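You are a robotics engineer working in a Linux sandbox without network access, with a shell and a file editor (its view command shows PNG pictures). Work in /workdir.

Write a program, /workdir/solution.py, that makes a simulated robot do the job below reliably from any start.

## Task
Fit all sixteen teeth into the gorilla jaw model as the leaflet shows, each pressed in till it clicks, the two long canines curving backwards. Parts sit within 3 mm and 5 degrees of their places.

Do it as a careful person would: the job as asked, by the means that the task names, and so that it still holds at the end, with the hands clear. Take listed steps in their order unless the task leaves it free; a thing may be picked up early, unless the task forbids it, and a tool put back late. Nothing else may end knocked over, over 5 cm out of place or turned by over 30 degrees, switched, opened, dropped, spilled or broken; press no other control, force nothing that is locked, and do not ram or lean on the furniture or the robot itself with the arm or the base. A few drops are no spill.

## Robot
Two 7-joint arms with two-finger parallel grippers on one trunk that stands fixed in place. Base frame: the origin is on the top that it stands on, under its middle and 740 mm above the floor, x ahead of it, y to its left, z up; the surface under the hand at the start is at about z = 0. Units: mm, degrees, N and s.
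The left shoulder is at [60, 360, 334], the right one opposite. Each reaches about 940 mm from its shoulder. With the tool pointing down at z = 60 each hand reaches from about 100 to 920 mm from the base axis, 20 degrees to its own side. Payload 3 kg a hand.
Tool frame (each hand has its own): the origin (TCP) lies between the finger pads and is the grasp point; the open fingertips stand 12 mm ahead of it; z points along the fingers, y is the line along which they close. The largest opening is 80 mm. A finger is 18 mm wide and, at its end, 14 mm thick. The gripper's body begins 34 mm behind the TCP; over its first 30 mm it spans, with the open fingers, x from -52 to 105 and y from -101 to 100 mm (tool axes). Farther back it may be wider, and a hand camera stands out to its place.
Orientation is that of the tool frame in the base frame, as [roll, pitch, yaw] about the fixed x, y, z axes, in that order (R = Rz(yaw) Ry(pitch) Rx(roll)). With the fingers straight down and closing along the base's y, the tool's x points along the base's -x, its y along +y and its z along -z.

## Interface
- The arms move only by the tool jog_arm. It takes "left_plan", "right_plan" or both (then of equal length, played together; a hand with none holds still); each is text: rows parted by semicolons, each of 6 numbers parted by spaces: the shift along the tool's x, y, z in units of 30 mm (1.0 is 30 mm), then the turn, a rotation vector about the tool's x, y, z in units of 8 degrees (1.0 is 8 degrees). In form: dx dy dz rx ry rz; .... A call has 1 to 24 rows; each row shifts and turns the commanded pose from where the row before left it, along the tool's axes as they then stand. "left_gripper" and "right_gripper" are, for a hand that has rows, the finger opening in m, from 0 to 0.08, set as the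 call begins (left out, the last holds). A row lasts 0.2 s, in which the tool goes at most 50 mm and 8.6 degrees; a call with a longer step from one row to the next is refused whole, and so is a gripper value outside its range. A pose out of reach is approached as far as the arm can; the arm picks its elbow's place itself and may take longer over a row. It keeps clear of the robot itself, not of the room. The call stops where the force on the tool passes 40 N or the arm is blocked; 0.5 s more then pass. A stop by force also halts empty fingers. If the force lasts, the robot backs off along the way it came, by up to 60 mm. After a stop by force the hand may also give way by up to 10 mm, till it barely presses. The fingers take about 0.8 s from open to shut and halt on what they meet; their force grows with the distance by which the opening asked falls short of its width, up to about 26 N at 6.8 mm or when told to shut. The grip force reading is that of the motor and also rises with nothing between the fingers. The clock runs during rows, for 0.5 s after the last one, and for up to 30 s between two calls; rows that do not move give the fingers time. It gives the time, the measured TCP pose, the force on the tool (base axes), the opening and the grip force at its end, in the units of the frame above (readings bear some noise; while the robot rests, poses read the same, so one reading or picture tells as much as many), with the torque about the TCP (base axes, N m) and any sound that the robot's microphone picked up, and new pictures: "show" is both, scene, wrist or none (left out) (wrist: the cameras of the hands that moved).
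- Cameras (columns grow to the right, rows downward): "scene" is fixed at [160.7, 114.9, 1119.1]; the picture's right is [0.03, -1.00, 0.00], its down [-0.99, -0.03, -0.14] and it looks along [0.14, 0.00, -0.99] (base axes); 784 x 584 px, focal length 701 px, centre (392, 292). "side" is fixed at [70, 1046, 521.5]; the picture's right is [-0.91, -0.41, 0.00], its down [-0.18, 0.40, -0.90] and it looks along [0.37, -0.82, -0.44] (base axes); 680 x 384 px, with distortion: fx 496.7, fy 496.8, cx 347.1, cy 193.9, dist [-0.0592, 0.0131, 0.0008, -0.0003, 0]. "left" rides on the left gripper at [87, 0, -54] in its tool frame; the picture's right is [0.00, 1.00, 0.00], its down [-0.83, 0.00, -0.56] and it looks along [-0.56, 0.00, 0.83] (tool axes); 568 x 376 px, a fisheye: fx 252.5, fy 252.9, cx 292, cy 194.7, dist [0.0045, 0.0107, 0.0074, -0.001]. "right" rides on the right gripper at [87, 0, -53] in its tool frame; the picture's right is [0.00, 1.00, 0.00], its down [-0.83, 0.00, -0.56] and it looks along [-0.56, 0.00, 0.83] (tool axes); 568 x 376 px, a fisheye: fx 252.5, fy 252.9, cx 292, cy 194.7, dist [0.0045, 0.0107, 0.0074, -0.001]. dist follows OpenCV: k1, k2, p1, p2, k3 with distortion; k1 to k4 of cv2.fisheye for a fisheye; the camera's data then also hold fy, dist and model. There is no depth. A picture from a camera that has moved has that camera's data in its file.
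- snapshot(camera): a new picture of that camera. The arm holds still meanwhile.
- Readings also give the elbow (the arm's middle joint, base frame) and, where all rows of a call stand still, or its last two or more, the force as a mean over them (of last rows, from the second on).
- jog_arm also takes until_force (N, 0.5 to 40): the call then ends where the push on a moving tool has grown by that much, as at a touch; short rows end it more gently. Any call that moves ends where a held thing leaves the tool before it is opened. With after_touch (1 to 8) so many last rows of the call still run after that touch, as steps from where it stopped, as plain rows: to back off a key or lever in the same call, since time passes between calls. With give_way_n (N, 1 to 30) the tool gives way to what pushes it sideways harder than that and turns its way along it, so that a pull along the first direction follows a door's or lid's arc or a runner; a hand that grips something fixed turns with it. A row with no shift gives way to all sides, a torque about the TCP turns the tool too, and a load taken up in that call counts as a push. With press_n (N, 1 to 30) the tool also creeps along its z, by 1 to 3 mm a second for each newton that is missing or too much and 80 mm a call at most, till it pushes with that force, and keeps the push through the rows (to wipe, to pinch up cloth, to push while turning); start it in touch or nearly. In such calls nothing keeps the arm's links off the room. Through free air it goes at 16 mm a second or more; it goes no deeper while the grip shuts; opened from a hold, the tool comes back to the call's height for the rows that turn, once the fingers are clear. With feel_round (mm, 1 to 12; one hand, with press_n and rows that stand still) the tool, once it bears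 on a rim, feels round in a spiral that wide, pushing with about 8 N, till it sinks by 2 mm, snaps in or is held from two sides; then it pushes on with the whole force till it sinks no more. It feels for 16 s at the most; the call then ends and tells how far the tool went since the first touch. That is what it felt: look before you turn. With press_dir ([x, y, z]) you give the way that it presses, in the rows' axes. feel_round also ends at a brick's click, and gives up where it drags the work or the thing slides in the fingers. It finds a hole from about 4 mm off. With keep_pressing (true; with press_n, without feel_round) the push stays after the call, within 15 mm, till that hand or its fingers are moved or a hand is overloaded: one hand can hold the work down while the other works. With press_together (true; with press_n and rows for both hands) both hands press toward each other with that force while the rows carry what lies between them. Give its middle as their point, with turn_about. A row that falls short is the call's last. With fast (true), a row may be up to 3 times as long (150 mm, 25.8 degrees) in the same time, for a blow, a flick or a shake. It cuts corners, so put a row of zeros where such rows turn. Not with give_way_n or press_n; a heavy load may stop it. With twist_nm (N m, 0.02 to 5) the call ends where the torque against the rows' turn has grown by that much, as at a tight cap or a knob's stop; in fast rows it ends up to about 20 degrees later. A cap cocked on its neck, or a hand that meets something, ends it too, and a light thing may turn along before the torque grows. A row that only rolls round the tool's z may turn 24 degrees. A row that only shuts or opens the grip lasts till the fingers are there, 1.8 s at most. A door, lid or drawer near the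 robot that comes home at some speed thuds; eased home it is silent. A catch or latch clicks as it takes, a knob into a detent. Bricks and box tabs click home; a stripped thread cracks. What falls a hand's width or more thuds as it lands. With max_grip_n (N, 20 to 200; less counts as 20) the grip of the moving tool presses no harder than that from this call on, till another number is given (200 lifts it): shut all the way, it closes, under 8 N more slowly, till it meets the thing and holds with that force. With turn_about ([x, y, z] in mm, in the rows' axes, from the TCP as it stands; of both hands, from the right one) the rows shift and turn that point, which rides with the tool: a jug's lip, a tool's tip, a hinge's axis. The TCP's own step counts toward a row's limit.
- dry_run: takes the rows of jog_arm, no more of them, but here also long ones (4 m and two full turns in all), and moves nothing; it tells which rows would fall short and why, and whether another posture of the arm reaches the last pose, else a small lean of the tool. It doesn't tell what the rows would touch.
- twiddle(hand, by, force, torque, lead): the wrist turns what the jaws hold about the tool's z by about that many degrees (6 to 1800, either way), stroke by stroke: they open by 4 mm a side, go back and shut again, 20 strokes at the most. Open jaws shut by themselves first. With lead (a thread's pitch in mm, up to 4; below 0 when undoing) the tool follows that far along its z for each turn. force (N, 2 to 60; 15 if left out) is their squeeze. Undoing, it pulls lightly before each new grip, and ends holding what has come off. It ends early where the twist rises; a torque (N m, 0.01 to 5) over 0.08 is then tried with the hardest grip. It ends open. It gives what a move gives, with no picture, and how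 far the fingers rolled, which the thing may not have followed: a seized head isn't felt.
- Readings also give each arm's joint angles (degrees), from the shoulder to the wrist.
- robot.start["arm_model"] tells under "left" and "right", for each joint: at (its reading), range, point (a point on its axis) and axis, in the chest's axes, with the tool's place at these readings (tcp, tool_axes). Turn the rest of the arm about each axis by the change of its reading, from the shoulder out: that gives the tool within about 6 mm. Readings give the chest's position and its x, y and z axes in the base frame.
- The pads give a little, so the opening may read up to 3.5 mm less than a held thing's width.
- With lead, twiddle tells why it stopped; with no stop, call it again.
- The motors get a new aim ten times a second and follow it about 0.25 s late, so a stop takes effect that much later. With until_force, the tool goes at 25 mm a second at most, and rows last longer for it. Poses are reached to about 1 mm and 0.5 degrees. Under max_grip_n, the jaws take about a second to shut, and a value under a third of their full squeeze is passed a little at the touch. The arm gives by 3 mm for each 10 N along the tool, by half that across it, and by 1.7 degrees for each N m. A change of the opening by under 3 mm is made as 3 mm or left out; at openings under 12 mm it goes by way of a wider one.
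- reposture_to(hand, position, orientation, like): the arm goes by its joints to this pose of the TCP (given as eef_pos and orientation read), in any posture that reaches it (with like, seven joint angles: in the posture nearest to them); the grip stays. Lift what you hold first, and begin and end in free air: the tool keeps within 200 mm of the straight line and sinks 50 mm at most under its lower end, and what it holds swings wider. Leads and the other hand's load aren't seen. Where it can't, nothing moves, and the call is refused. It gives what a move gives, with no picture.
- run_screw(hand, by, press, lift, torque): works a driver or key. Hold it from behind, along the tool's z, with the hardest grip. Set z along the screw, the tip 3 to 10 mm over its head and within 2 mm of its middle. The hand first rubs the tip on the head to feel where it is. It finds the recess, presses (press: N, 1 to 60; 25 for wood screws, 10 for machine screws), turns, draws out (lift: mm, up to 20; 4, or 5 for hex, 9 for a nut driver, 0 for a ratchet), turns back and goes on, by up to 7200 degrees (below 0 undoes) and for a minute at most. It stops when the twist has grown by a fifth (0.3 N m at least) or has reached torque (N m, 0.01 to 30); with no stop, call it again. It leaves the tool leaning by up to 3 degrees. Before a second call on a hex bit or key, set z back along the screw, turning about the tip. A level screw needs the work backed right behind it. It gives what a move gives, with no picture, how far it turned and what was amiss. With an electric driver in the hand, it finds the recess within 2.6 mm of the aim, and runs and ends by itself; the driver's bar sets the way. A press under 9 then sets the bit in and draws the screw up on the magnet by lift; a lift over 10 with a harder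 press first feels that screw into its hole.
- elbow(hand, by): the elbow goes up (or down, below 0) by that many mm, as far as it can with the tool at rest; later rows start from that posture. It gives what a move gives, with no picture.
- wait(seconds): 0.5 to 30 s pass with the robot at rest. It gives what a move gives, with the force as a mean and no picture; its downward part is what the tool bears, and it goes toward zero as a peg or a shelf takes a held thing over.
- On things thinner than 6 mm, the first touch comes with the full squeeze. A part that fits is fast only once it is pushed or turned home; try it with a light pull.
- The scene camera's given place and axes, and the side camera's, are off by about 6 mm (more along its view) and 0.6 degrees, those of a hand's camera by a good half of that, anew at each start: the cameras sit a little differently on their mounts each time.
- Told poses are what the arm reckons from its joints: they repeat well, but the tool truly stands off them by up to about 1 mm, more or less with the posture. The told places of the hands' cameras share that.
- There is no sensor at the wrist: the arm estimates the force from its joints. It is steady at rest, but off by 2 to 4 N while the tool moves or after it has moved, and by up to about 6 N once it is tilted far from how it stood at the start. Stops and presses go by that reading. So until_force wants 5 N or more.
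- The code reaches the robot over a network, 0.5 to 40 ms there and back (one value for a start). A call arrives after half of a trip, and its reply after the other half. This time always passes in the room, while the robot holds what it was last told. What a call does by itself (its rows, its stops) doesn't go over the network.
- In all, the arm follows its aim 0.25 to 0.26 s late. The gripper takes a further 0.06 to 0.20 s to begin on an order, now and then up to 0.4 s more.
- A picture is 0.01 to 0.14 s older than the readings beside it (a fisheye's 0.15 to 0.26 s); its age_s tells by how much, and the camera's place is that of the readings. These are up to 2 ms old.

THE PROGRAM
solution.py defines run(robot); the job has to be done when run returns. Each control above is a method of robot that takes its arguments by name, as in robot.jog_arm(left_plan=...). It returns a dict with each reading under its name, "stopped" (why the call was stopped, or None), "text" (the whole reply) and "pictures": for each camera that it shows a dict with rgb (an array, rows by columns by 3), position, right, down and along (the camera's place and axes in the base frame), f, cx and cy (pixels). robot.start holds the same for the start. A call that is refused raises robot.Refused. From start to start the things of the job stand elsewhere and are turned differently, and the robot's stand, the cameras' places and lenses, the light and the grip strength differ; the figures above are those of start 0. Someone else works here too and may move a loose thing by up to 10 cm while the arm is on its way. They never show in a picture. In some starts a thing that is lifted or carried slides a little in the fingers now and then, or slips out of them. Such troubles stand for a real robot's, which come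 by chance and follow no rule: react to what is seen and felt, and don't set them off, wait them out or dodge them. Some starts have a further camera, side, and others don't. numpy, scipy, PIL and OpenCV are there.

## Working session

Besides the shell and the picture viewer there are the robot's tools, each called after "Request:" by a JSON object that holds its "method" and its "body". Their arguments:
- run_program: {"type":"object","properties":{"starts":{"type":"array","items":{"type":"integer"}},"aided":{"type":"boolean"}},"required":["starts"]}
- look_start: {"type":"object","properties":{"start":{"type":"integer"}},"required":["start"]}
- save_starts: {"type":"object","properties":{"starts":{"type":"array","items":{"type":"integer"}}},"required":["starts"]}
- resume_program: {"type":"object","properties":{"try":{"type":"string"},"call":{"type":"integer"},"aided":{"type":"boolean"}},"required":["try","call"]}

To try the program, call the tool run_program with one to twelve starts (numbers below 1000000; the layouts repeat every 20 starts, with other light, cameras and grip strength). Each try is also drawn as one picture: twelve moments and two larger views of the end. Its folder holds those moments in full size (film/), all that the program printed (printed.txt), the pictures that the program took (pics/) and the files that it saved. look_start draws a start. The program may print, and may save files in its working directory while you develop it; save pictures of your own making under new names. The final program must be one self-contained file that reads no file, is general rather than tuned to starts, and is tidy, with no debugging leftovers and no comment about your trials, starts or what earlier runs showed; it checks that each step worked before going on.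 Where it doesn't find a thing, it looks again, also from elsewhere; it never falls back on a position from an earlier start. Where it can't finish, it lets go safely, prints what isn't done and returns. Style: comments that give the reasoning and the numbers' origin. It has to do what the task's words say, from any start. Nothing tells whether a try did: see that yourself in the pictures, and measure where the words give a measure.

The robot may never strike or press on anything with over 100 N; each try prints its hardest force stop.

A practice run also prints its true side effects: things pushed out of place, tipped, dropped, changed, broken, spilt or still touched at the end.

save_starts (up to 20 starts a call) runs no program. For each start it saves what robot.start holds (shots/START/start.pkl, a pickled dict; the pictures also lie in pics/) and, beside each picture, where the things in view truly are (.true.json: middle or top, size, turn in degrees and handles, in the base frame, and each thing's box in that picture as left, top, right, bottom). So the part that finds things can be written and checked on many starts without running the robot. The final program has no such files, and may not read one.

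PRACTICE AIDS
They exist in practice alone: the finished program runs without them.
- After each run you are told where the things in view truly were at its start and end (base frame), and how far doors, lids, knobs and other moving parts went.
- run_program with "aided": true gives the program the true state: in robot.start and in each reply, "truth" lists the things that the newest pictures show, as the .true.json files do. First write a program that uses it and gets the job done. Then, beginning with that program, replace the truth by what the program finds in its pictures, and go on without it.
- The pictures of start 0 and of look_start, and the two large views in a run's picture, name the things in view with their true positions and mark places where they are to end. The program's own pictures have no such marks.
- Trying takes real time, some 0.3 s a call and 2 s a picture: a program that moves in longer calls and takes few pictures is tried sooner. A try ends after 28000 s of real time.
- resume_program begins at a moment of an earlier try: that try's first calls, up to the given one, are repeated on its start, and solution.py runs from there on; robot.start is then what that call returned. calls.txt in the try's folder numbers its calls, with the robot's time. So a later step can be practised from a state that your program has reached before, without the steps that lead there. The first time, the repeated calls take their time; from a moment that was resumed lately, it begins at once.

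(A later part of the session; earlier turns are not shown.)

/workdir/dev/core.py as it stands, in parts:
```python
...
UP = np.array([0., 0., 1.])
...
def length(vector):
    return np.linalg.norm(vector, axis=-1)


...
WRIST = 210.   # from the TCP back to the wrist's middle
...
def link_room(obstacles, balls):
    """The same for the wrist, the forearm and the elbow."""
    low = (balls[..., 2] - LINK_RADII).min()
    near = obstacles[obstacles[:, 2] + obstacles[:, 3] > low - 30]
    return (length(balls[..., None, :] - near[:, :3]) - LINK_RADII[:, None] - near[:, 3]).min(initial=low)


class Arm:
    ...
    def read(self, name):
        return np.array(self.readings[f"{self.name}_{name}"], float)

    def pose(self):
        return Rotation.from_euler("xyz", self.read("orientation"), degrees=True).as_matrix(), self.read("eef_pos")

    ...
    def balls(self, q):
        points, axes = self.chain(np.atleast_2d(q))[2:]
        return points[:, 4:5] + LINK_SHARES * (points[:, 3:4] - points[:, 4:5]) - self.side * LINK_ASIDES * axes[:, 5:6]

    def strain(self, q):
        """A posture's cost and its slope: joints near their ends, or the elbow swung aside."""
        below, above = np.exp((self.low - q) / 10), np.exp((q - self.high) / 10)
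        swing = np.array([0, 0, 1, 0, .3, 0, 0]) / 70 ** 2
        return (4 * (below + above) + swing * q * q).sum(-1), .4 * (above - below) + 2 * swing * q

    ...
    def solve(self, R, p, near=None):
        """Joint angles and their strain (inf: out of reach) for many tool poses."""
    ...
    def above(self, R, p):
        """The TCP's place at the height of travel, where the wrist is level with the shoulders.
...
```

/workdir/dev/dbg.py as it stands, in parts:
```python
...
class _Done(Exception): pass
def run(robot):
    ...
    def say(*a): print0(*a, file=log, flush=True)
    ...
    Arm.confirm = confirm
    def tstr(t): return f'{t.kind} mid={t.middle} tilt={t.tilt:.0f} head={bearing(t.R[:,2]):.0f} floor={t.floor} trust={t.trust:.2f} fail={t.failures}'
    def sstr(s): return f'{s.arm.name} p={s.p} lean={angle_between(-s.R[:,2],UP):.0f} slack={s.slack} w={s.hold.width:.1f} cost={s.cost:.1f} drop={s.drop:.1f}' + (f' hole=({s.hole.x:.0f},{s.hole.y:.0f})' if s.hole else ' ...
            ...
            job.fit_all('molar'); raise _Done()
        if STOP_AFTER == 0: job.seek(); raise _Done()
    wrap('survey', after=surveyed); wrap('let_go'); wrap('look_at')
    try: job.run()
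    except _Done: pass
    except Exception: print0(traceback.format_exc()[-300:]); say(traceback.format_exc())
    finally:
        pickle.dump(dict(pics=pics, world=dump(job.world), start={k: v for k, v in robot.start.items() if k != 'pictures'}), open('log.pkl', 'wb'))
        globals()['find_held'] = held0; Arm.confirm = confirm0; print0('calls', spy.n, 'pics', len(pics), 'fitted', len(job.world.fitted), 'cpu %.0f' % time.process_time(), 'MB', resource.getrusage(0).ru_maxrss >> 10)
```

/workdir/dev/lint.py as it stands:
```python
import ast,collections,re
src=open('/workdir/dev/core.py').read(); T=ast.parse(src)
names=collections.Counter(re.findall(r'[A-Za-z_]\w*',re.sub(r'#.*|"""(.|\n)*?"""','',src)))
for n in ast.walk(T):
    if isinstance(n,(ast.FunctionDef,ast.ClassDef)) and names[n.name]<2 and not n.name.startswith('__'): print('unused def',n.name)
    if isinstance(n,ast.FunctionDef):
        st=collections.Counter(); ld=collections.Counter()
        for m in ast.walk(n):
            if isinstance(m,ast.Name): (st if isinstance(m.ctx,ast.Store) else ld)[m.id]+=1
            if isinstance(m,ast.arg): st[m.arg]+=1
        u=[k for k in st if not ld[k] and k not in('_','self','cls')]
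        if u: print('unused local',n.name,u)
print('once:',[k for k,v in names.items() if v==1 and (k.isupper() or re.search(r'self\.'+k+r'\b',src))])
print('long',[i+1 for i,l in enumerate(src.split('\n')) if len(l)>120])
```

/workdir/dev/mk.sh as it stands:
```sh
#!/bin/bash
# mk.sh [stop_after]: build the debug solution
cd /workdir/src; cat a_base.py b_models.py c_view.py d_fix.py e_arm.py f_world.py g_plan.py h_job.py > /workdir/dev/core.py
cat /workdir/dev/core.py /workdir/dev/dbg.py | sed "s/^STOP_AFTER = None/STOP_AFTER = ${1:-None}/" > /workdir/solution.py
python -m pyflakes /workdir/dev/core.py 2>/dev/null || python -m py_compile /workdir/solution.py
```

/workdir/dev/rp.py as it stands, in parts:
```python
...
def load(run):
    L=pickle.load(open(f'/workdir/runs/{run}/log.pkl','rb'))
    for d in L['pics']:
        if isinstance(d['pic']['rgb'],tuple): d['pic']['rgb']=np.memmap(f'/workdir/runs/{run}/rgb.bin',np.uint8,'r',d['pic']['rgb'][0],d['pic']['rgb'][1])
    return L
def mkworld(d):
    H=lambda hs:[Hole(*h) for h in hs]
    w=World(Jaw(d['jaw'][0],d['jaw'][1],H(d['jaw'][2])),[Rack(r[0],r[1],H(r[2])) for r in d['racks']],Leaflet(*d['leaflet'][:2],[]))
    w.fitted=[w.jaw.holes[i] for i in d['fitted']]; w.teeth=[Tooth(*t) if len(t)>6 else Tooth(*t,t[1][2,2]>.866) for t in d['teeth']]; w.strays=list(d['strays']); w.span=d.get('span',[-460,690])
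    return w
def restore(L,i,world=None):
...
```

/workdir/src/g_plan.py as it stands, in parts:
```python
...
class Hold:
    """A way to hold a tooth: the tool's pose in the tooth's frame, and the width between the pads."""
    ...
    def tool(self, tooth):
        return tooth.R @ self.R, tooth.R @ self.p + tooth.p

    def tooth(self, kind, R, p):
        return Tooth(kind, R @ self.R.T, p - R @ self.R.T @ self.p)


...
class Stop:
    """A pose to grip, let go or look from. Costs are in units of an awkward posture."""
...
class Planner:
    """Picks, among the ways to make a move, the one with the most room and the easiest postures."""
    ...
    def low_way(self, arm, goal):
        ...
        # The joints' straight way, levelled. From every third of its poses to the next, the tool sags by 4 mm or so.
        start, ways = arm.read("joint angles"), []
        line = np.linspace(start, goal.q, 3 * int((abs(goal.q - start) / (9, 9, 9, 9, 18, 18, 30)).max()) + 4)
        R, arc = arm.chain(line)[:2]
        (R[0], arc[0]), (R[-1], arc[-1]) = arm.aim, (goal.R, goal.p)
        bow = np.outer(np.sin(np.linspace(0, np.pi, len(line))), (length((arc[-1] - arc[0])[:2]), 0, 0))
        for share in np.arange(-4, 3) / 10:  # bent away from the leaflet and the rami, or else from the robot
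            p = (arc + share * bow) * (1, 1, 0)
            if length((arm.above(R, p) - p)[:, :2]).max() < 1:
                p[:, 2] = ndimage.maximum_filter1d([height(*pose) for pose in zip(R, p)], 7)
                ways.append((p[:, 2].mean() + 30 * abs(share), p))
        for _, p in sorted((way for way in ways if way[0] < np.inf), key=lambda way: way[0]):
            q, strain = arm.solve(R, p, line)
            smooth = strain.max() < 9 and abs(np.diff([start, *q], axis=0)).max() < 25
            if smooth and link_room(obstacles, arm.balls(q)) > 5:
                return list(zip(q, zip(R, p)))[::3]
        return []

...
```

```bash
cd /workdir; f=runs/043_start207/log.txt; n=$(grep -n "slipped" $f | head -1 | cut -d: -f1); sed -n "$((n-8)),$((n+3))p" $f | cut -c1-260; c=$(grep -m1 "left the tool" $f | sed 's/ *\[\([0-9]*\)\].*/\1/'); sed -n "$((c-8)),$((c+2))p" runs/043_start207/calls.txt | cut -c1-200; echo; python dev/t47.py 43 14; echo; f=runs/043_start218/log.txt; n=$(grep -n "didn't click" $f | head -1 | cut -d: -f1); sed -n "$((n-24)),$((n+3))p" $f | cut -c1-230; grep -n "40 N\|force" $f | cut -c1-250
```

```text
   [366] jog_arm left p=[292.9  62.1  68. ] F=[-0.2  5.9 19.2] gap=24.2 heard=snap stop=None
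   [367] jog_arm left p=[293.   62.1  68. ] F=[1.9 1.9 0.9] gap=24.3 heard=None stop=None
   [368] jog_arm left p=[293.   62.1  68. ] F=[0.5 1.4 0.5] gap=33.3 heard=None stop=None
== shift molar mid=[ 261.2 -359.    13.7] tilt=65 head=146 floor=0.0 trust=1.37 fail=1 t=566 cpu=99 MB=343
   [374] pic 41 left
  took molar mid=[ 260.3 -359.6   13.5] tilt=66 head=146 floor=0.0 trust=1.34 fail=1 left p=[ 264.3 -359.9   16.8] lean=30 slack=5.5 w=32.0 cost=13.9 drop=0.0 gap 29.0 
   [395] reposture_to left p=[550.8 333.2 222.9] F=[-1.8  1.   1.8] gap=0.0 heard=thud stop=stopped (left hand): the held thing left the tool; the commanded pose is now the measured one
  SHORT 395 left aim [550.8 333.2 222.9] is [550.8 333.2 222.9] turn [0. 0. 0.] q [ 19.5   2.4  -9.8 133.1 -28.9  53.5 -37. ] | time_s: 611.7 left_eef_pos: [550.8, 333.2, 222.9] left_orientation: [170.7, -22.0, 116.0] left_contact_force: [-1.8, 1.0, 1.8] left_
!! SETBACK advance the tooth slipped out
PRINT Beginning anew: the tooth slipped out.
   [396] jog_arm left p=[550.9 333.  222.8] F=[-1.9  0.9  1.8] gap=0.0 heard=thud stop=None
   [399] pic 42 left
387 603.5 s reposture_to
388 604.4 s reposture_to
389 606.1 s reposture_to
390 607.0 s reposture_to
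391 607.9 s reposture_to
392 608.8 s reposture_to
393 609.6 s reposture_to
394 610.5 s reposture_to
395 611.7 s reposture_to
396 613.2 s jog_arm
397 615.8 s reposture_to

j 5 unfound 0 pct 50/75/90/100 [ 46.  52. 358. 563.]
r 10 unfound 1 pct 50/75/90/100 [ 92. 129. 143. 152.]
molar 4 [27. 37. 43. 46.]
premolar 2 [122. 137. 146. 152.]
incisor 6 [124. 138. 352. 563.]
canine 3 [52. 70. 80. 87.]
r d=nan z=223 molar 043_start207 shift jjjjjjrrrrrrrrrrrrrrr [ 260. -360.   14.] [551. 333. 223.] None carried 751
j d=563 z=16 incisor 043_start143 shift jjjjjjrrrjj [324. 369.   8.] [558. 388.  16.] [ 383. -146.   28.] carried 235
r d=152 z=88 premolar 043_start210 stand_up jjjjjrrr [500. 480.  10.] [470. 399.  88.] [503. 251.  16.] carried 85
r d=141 z=121 incisor 043_start114 stand_up jjjjjrrrrrrrrrrrrrrr [ 493. -630.    8.] [405.  70. 121.] [266.  48.   7.] carried 705
r d=129 z=81 incisor 043_start114 shift jjjjjrr [ 486. -525.    7.] [ 514. -508.   81.] [ 496. -635.    9.] carried 33
r d=119 z=159 incisor 043_start143 stand_up jjjjjjrrr [ 433. -286.    8.] [492. -94. 159.] [563.   2.   9.] carried 201
r d=92 z=78 premolar 043_start218 shift jjjjjr [ 434. -311.   10.] [ 481. -290.   78.] [ 441. -207.    9.] carried 51
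r d=87 z=86 canine 043_start114 stand_up jjjjjrr [530. 269.  12.] [488. 176.  86.] [475.  90.  13.] carried 102
r d=56 z=144 incisor 043_start114 stand_up jjjjjrrrrrr [590. 299.   8.] [374.  44. 144.] [328.  77.   7.] carried 334
j d=52 z=90 canine 043_start210 shift jjjjj [508. 158.  11.] [507. 158.  90.] [480. 203.  13.] carried 0
j d=46 z=39 molar 043_start143 shift jjjjjrrrrrjj [490. -91.  14.] [ 591. -239.   39.] [ 603. -194.   17.] carried 180
r d=27 z=107 molar 043_start143 shift jjjjjrrr [ 595. -231.   14.] [ 590. -232.  107.] [ 618. -232.   11.] carried 4
j d=7 z=90 canine 043_start203 fit jjjjj [428. -93.  34.] [427. -86.  90.] [428. -93.  29.] carried 7
r d=2 z=85 incisor 043_start214 fit jjjjjrr [ 378. -244.   34.] [ 311. -186.   85.] [ 313. -187.    5.] carried 89
z 0 100 10 [ 70. 193. 563.]
z 100 160 4 [ 88. 134. 141.]
z 160 220 0 
z 220 600 1 [nan nan nan]

   [398] jog_arm right p=[337.8 306.4  45. ] F=[ 2.   1.6 -1.5] gap=24.5 heard=None stop=None
   [399] jog_arm right p=[337.8 306.4  45. ] F=[ 2.   1.5 -1.6] gap=34.6 heard=None stop=None
== fit molar mid=[335.7 306.3  34.3] tilt=0 head=0 floor=0.0 trust=0.50 fail=3 t=636 cpu=110 MB=339
   [403] pic 44 right
  refresh Rack True [ 0.4  0.  -0.1] 0.05
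  took molar mid=[336.6 306.5  34.4] tilt=1 head=18 floor=0.0 trust=1.75 fail=3 right p=[336.7 306.6  42.9] lean=1 slack=5.5 w=26.0 cost=2.7 drop=0.0 gap 24.5 
   [416] pic 45 right
  in hand: shift [ 1.   0.4 -0.8] turn [ 3.8  2.8 -0.8] support 0.65 
  refresh Jaw True [ 0.2 -0.4 -0.1] -0.01
  bring right p=[365.1  89.   66.1] lean=5 slack=3.5 w=26.0 cost=1.0 drop=0.0 hole=(-50,-9)
   [417] jog_arm right p=[365.1  88.4 109.2] F=[ 0.3  1.8 -3.6] gap=24.5 heard=None stop=None
   [418] jog_arm right p=[364.5  89.   76. ] F=[-0.6  0.9 -2. ] gap=24.5 heard=None stop=stopped in row 2 (right hand): the force on the tool changed by as much as was asked; the commanded pose now lies on the row's line, as far a
   [419] jog_arm right p=[364.4  89.5  75.9] F=[-5.4  0.   3.3] gap=24.5 heard=None stop=None
   [420] jog_arm right p=[364.1  89.5  75.5] F=[-6.1  0.   5. ] gap=24.5 heard=None stop=None
   [421] jog_arm right p=[364.   89.5  75.3] F=[-6.8 -3.8 11.1] gap=24.5 heard=None stop=None
   [422] jog_arm right p=[363.8  89.3  69.5] F=[-6.9 -1.9  5. ] gap=24.5 heard=None stop=None
   [423] jog_arm right p=[363.8  89.3  69.3] F=[-7.3 -2.4  8.3] gap=24.5 heard=None stop=None
   [424] jog_arm right p=[363.7  89.4  69.3] F=[-8.9 -4.  13.2] gap=24.5 heard=None stop=None
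   [425] jog_arm right p=[363.7  89.4  69.3] F=[-10.4  -5.6  18. ] gap=24.5 heard=None stop=None
   [426] jog_arm right p=[363.6  89.5  68.8] F=[-11.5  -9.6  24.7] gap=24.5 heard=None stop=None
   [427] jog_arm right p=[363.5  89.5  68.7] F=[-12.7 -11.2  28.3] gap=24.5 heard=None stop=None
   [428] jog_arm right p=[363.4  89.3  69.4] F=[-2.4 -0.6  2.9] gap=24.5 heard=None stop=stopped in row 2 (right hand): the force on the tool passed its limit at 40 N (the readings are from after the stop); the commanded pose is n
   [429] jog_arm right p=[363.5  89.3  69.4] F=[-2.2 -0.8  2.4] gap=24.5 heard=None stop=None
   [430] jog_arm right p=[363.3  89.3  69.5] F=[ 0.5  0.1 -0.6] gap=32.8 heard=None stop=None
!! SETBACK advance the molar didn't click
PRINT Beginning anew: the molar didn't click.
== fit molar mid=[364.5  89.8  58.4] tilt=0 head=0 floor=0.0 trust=0.50 fail=4 t=677 cpu=112 MB=339
   [435] pic 46 right
113:   [204] jog_arm left p=[393.7 -10.8  73.9] F=[-1.9  0.9  0.5] gap=24.5 heard=None stop=stopped in row 2 (left hand): the force on the tool changed by as much as was asked; the commanded pose now lies on the row's line, as far along as the tool g
137:  SHORT 253 left aim [ 347.3 -173.8   77.6] is [ 347.3 -173.8   77.6] turn [0. 0. 0.] q [ 59.3  31.7   2.3 115.3  -2.1  32.1 -33.8] | time_s: 391.0 left_eef_pos: [347.3, -173.8, 77.6] left_orientation: [179.5, 0.9, 83.1] left_contact_force: [-1.9
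193:   [371] jog_arm right p=[ 560.2 -179.9   22.5] F=[ 1.5 -1.8  0.7] gap=24.5 heard=None stop=stopped in row 2 (right hand): the force on the tool changed by as much as was asked; the commanded pose now lies on the row's line, as far along as the t
213:   [418] jog_arm right p=[364.5  89.   76. ] F=[-0.6  0.9 -2. ] gap=24.5 heard=None stop=stopped in row 2 (right hand): the force on the tool changed by as much as was asked; the commanded pose now lies on the row's line, as far along as the tool
223:   [428] jog_arm right p=[363.4  89.3  69.4] F=[-2.4 -0.6  2.9] gap=24.5 heard=None stop=stopped in row 2 (right hand): the force on the tool passed its limit at 40 N (the readings are from after the stop); the commanded pose is now the measured 
310:  SHORT 593 left aim [ 480.9 -289.9   78.1] is [ 480.9 -289.9   78.1] turn [0. 0. 0.] q [  56.3   60.7    1.3   61.    -1.6   58.3 -108.8] | time_s: 935.0 left_eef_pos: [480.9, -289.9, 78.1] left_orientation: [180.0, -0.2, 13.4] left_contact_forc
565:   [1152] jog_arm left p=[410.  450.4  22.2] F=[0.  0.6 2. ] gap=25.9 heard=None stop=stopped in row 2 (left hand): the force on the tool changed by as much as was asked; the commanded pose now lies on the row's line, as far along as the tool got
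numpy/lib/_nanfunctions_impl.py:1406: RuntimeWarning: All-NaN slice encountered
  return _nanquantile_unchecked(
```

```bash
cd /workdir; cat > dev/t52.py <<'E'
"""Offline: low ways for all carries (shifts too) of earlier runs; why none."""
exec(open('/workdir/dev/rp.py').read().split("if __name__")[0])
import re,collections
def cases(run):
    L=load(run); P=L['pics']; pic=None
    for l in open(f'/workdir/runs/{run}/log.txt'):
        if l.startswith('== '): mv=l.split()[1]
        m=re.match(r'\s+\[\d+\] pic (\d+)',l)
        if m: pic=int(m[1])
        if not l.startswith('  took') or pic+1>=len(P): continue
        i=pic; d=P[i+1]; kind=l.split()[1]; mid,p0=[np.array(x.split(),float) for x in re.findall(r'(?:mid|p)=\[([^\]]*)\]',l)[:2]]
        job,arm,v=restore(L,i,d['world']); R0=arm.pose()[0]; q0=arm.solve(R0[None],p0[None],arm.read('joint angles')[None])[0][0]
        if 'held' in d:
            _,arm1,_=restore(L,i+1); kind,gR,gp=d['held']; R,p=arm1.pose(); near=arm1.read('joint angles')[None]; hold=Hold(gR.T@R,(p-gp)@gR,float(arm1.read('finger_gap'))+1.5); p=p-40*UP
        elif mv=='shift':
            old=mkworld(P[i]['world']).teeth; t0=[t for t in old if t.kind==kind and length(t.middle-mid)<14]
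            t1=[t for t in job.world.teeth if t.kind==kind and t.trust==.5 and all(length(t.middle-o.middle)>5 for o in old)]
            if not t0 or not t1: continue
            hold=Hold(t0[0].R.T@R0,(p0-t0[0].p)@t0[0].R,28.); R,p=hold.tool(t1[0]); job.world.teeth.remove(t1[0]); near=None
        else: continue
        arm.aim=R0,p0; arm.readings[arm.name+'_joint angles']=q0
        arm.load=Stop(R0,p0,0,hold,4.,hold.tooth(kind,R0,p0)); goal=Stop(R,p,0,hold,4.)
        q=arm.solve(R[None],p[None],near)[0]; goal.q=arm.solve(R[None],arm.above(R,p)[None],q)[0][0]
        yield mv,job,arm,goal
def traced(f,*a):
    info={}
    def tr(fr,e,x):
        if fr.f_code.co_name==f.__name__:
            def loc(fr,e,x):
                if e=='return': info.update(fr.f_locals)
                return loc
            return loc
    sys.settrace(tr); r=f(*a); sys.settrace(None); return r,info
if __name__=='__main__':
    res=collections.Counter()
    for run in sys.argv[1:]:
        for mv,job,arm,goal in cases(run):
            way,I=traced(job.planner.low_way,arm,goal); res[mv,bool(way)]+=1
            if way: continue
            rows=[]
            for share in np.arange(-4,3)/10:
                pp=(I['arc']+share*I['bow'])*(1,1,0); RR=I['R']; sh=length((arm.above(RR,pp)-pp)[:,:2])
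                hh=np.array([I['height'](a,b) for a,b in zip(RR,pp)]); pp[:,2]=ndimage.maximum_filter1d(np.where(hh>200,70,hh),7)
                qq,st=arm.solve(RR,pp,I['line']); lk=np.array([link_room(I['obstacles'],b) for b in arm.balls(qq)])
                s=''.join('h' if h>200 else 'k' if b>9 else 'l' if c<=5 else 's' if a>max(sh[0],sh[-1])+1 else '.' for h,a,b,c in zip(hh,sh,st,lk))
                rows.append((len(s)-s.count('.'),'%.1f %s ends %.0f %.0f jump %.0f'%(share,s,sh[0],sh[-1],abs(np.diff([I['start'],*qq],axis=0)).max())))
            print(run[-3:],mv,arm.name[0],arm.aim[1][:2].round(),goal.p[:2].round(),min(rows)[1])
    print(sorted(res.items()))
E
python dev/t52.py 043_start{203,207,210,214,114,143,217,218} 041_start{208,209,211,212,213} | cut -c1-150
```

```text
203 stand_up l [304. 302.] [376. -48.] -0.1 kk.........h.......... ends 173 0 jump 20
203 stand_up r [ 431. -289.] [433. -42.] -0.1 ...................... ends 65 0 jump 14
203 shift l [330. 366.] [556. 478.] -0.1 ................ ends 22 0 jump 16
203 stand_up l [ 304. -165.] [430. -92.] -0.1 l............... ends 6 0 jump 10
203 shift l [338. 506.] [563. 454.] -0.1 ............. ends 25 0 jump 30
207 stand_up r [258. 262.] [ 326. -147.] -0.1 ......................... ends 8 0 jump 10
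207 shift l [281. 384.] [560. 391.] -0.1 ................... ends 35 0 jump 15
207 stand_up r [275. 195.] [382. 273.] -0.1 l............... ends 4 0 jump 10
207 shift r [ 473. -268.] [ 590. -419.] -0.2 ...................... ends 0 0 jump 50
207 stand_up l [ 325. -409.] [ 382. -192.] -0.1 ................ ends 16 0 jump 9
210 shift l [360. 226.] [562. 385.] -0.1 ............. ends 16 0 jump 16
210 shift r [281. 241.] [477. 272.] -0.1 ......................... ends 34 0 jump 10
210 stand_up l [ 303. -193.] [377. -97.] -0.1 l............ ends 58 0 jump 10
210 stand_up l [335. 485.] [ 436. -197.] -0.1 ............................ ends 8 0 jump 14
210 shift l [ 384. -300.] [ 255. -182.] -0.1 ................... ends 0 21 jump 10
210 shift l [269. 416.] [495. 479.] 0.0 k........................... ends 178 0 jump 17
210 shift l [ 319. -272.] [ 230. -120.] 0.1 ................ ends 11 0 jump 7
210 fit r [ 430. -135.] [227. 140.] -0.1 ................ ends 0 9 jump 9
210 fit r [ 430. -133.] [228. 141.] -0.1 ................ ends 0 9 jump 10
214 shift r [ 236. -308.] [ 590. -390.] -0.1 ................... ends 29 0 jump 14
214 shift r [293. 195.] [588. 265.] -0.1 ...........................k ends 0 0 jump 7
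214 stand_up l [ 237. -245.] [385. 171.] -0.1 ......................... ends 17 0 jump 10
214 shift r [ 350. -442.] [ 586. -415.] -0.1 ................ ends 19 0 jump 23
214 stand_up r [ 346. -497.] [ 386. -243.] -0.1 ...................... ends 6 0 jump 14
214 stand_up r [ 596. -344.] [ 385. -243.] -0.1 .hh................... ends 0 0 jump 17
214 stand_up r [228. 200.] [ 386. -242.] -0.1 ......................... ends 16 0 jump 9
214 stand_up r [243. 251.] [388. 120.] -0.1 ...................... ends 15 0 jump 12
114 shift r [ 236. -308.] [ 590. -360.] -0.1 ................... ends 32 0 jump 14
114 stand_up l [ 237. -245.] [384. 170.] -0.1 ......................... ends 18 0 jump 10
114 shift r [ 350. -442.] [ 587. -416.] -0.1 ................ ends 19 0 jump 23
114 stand_up r [ 346. -497.] [ 386. -242.] -0.1 ...................... ends 7 0 jump 14
114 shift r [240. 255.] [560. 267.] -0.1 ................ ends 23 0 jump 9
114 shift r [212. 226.] [231. 183.] -0.1 .......... ends 83 38 jump 8
114 stand_up r [228. 178.] [388. 119.] 0.2 ..sssssss................... ends 0 0 jump 9
143 stand_up l [304. 302.] [377. -47.] -0.2 kk.................... ends 172 0 jump 17
143 fit l [ 383. -148.] [282. 123.] -0.1 ................... ends 0 20 jump 6
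143 shift l [323. 367.] [558. 388.] -0.1 k............... ends 29 0 jump 16
143 stand_up l [ 287. -149.] [433. -92.] 0.2 .sss..................... ends 14 0 jump 11
143 shift l [315. 461.] [290. 540.] -0.1 .......... ends 21 0 jump 17
217 shift l [376. 400.] [557. 355.] -0.1 ................ ends 15 0 jump 22
217 shift l [339. 357.] [582. 394.] -0.1 ................ ends 11 0 jump 14
217 shift r [ 258. -151.] [ 619. -389.] -0.3 ......................... ends 6 0 jump 12
217 shift r [292. 293.] [560. 270.] -0.1 l..................... ends 0 0 jump 10
217 shift r [ 326. -290.] [ 558. -357.] -0.1 ............. ends 19 0 jump 16
217 stand_up r [ 253. -201.] [380. 228.] -0.1 ............................... ends 10 0 jump 16
218 stand_up l [ 230. -152.] [ 348. -174.] -0.1 l............... ends 38 0 jump 10
218 stand_up l [332. 464.] [ 347. -174.] 0.0 ............................ ends 157 0 jump 15
218 shift l [ 269. -321.] [ 519. -236.] -0.1 h...... ends 67 0 jump 7
218 fit r [337. 307.] [364.  90.] -0.1 ................... ends 3 0 jump 9
218 stand_up l [247. 197.] [379. 248.] -0.1 ............................ ends 161 0 jump 16
218 shift l [289. 277.] [ 528. -206.] -0.1 .................................. ends 154 0 jump 15
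218 shift l [ 277. -217.] [ 531. -270.] -0.1 ...................... ends 26 0 jump 8
208 shift l [292. 480.] [529. 476.] -0.1 ......................... ends 121 0 jump 25
208 shift r [239. 282.] [ 620. -189.] -0.2 hh....................hh. ends 58 0 jump 13
208 shift l [274. 431.] [530. 511.] -0.1 ............. ends 33 0 jump 16
208 shift l [314. 269.] [560. 479.] -0.1 kk.................... ends 109 0 jump 42
209 shift l [ 361. -104.] [ 225. -150.] -0.1 .......... ends 0 18 jump 8
209 stand_up l [442. 454.] [429. 274.] -0.1 ...................... ends 18 0 jump 15
209 stand_up r [ 285. -251.] [ 413. -301.] 0.2 kkk.................................. ends 172 0 jump 16
209 shift r [328. 306.] [224. 211.] 0.2 l..............h ends 12 63 jump 8
209 shift l [ 308. -319.] [ 227. -179.] 0.2 l............... ends 0 0 jump 7
209 shift l [291. 456.] [290. 450.] -0.1 ............. ends 0 67 jump 11
209 stand_up l [290. 451.] [430. 224.] -0.1 ...................... ends 40 0 jump 16
211 shift r [294. 336.] [261. 210.] 0.0 ................ ends 45 56 jump 9
211 stand_up l [ 288. -150.] [ 452. -191.] 0.2 ................ ends 68 0 jump 8
211 shift r [355. 217.] [258. 236.] -0.1 .......... ends 6 45 jump 8
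211 stand_up r [263. 244.] [ 454. -245.] -0.1 ..................................... ends 1 0 jump 8
211 shift l [339. 465.] [286. 487.] -0.1 ............. ends 0 8 jump 13
211 shift r [394. 218.] [259. 211.] -0.1 ................ ends 0 16 jump 10
211 stand_up r [263. 210.] [ 399. -200.] -0.1 ...................... ends 0 2 jump 11
212 fit r [327. 266.] [316. 118.] -0.1 ............. ends 3 0 jump 7
212 shift l [253. 350.] [560. 390.] -0.1 ...................... ends 53 0 jump 15
212 shift l [254. 324.] [503. 333.] -0.1 .......... ends 47 0 jump 14
212 fit r [382. 311.] [205. 120.] 0.2 ......................... ends 0 4 jump 4
212 fit r [385. 359.] [165.  47.] 0.1 ......................... ends 0 21 jump 7
212 fit r [ 316. -179.] [165.  65.] -0.1 ................ ends 0 37 jump 7
212 fit r [ 315. -179.] [166.  81.] -0.1 ................ ends 0 51 jump 9
212 shift l [270. 451.] [497. 454.] -0.1 ............. ends 21 0 jump 14
212 fit r [378. 264.] [168.  98.] 0.1 ............................ ends 0 65 jump 6
212 stand_up r [ 400. -364.] [ 362. -124.] -0.1 ................... ends 13 0 jump 15
212 fit r [ 358. -117.] [186. 120.] -0.1 ................ ends 0 13 jump 10
213 stand_up l [ 316. -140.] [ 335. -208.] -0.1 ............. ends 40 0 jump 9
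213 stand_up r [266. 328.] [324. 178.] -0.1 l..................... ends 26 0 jump 8
213 stand_up r [ 273. -228.] [324. 179.] -0.1 .................................. ends 152 0 jump 17
213 shift l [ 240. -329.] [590. 331.] -0.2 l..................... ends 42 0 jump 7
213 shift r [339. 109.] [531. 270.] 0.0 ................... ends 9 0 jump 7
213 stand_up r [ 468. -404.] [386. 221.] -0.2 ..............hh............ ends 0 0 jump 12
213 shift r [ 388. -393.] [ 531. -355.] -0.1 ................ ends 1 0 jump 22
213 shift r [214. 245.] [500. 361.] -0.1 ................ ends 39 0 jump 9
213 shift l [373. 380.] [529. 357.] -0.1 ......................... ends 64 0 jump 36
[(('fit', False), 11), (('fit', True), 199), (('shift', False), 46), (('shift', True), 83), (('stand_up', False), 33), (('stand_up', True), 172)]
```

```bash
cd /workdir; cat > /tmp/e4.py <<'E'
import sys; sys.path.insert(0,'/workdir/dev'); from ed import sub
sub('g_plan', '''            if length((arm.above(R, p) - p)[:, :2]).max() < 1:
''', '''            tight = length((arm.above(R, p) - p)[:, :2])
            if tight.max() < max(tight[0], tight[-1]) + 1:  # no nearer the shoulders than it begins or ends
''')
sub('g_plan', '''            smooth = strain.max() < 9 and abs(np.diff([start, *q], axis=0)).max() < 25
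            if smooth and link_room(obstacles, arm.balls(q)) > 5:
''', '''            smooth = strain.max() < 9 and abs(np.diff([start, *q], axis=0)).max() < 30
            barred = any(length(p - WRIST * R[:, :, 2] - place).min() < 40 for place in arm.balked)
            if smooth and not barred and link_room(obstacles, arm.balls(q)) > 0:
''')
s=open('/workdir/dev/dbg.py').read()
if 'low_way' not in s:
    s=s.replace("    def tstr(t):","""    low0 = Planner.low_way
    def low(P, arm, goal):
        w = low0(P, arm, goal); say('  low way', [int(x[1][1][2]) for x in w]); return w
    Planner.low_way = low
    def tstr(t):""").replace("Arm.confirm = confirm0;","Arm.confirm = confirm0; Planner.low_way = low0;")
    open('/workdir/dev/dbg.py','w').write(s)
E
python /tmp/e4.py; bash dev/mk.sh; python dev/lint.py; sed -i 's/c<=5/c<=0/' dev/t52.py; python dev/t52.py 043_start{203,207,210,214,114,143,217,218} 041_start{208,209,211,212,213} | cut -c1-190
```

```text
once: ['INTER_LINEAR', 'MORPH_OPEN', 'DIST_L2', 'TM_CCORR']
long []
203 stand_up l [304. 302.] [376. -48.] -0.1 kk.........h.......... ends 173 0 jump 20
207 shift r [ 473. -268.] [ 590. -419.] -0.2 ...................... ends 0 0 jump 50
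210 shift l [269. 416.] [495. 479.] 0.0 k........................... ends 178 0 jump 17
214 shift r [293. 195.] [588. 265.] -0.1 ...........................k ends 0 0 jump 7
214 stand_up r [ 596. -344.] [ 385. -243.] -0.1 .hh................... ends 0 0 jump 17
114 stand_up r [228. 178.] [388. 119.] 0.2 ..sssssss................... ends 0 0 jump 9
143 stand_up l [304. 302.] [377. -47.] -0.2 kk.................... ends 172 0 jump 17
143 shift l [323. 367.] [558. 388.] -0.1 k............... ends 29 0 jump 16
143 stand_up l [ 287. -149.] [433. -92.] 0.2 .sss..................... ends 14 0 jump 11
218 shift l [ 269. -321.] [ 519. -236.] -0.1 h...... ends 67 0 jump 7
208 shift r [239. 282.] [ 620. -189.] -0.2 hh....................hh. ends 58 0 jump 13
208 shift l [314. 269.] [560. 479.] -0.1 kk.................... ends 109 0 jump 42
209 stand_up r [ 285. -251.] [ 413. -301.] 0.2 kkk.................................. ends 172 0 jump 16
209 shift r [328. 306.] [224. 211.] -0.1 ...............h ends 12 63 jump 7
213 stand_up r [ 468. -404.] [386. 221.] -0.2 ..............hh............ ends 0 0 jump 12
213 shift l [373. 380.] [529. 357.] -0.1 ......................... ends 64 0 jump 36
[(('fit', True), 210), (('shift', False), 9), (('shift', True), 120), (('stand_up', False), 7), (('stand_up', True), 198)]
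```

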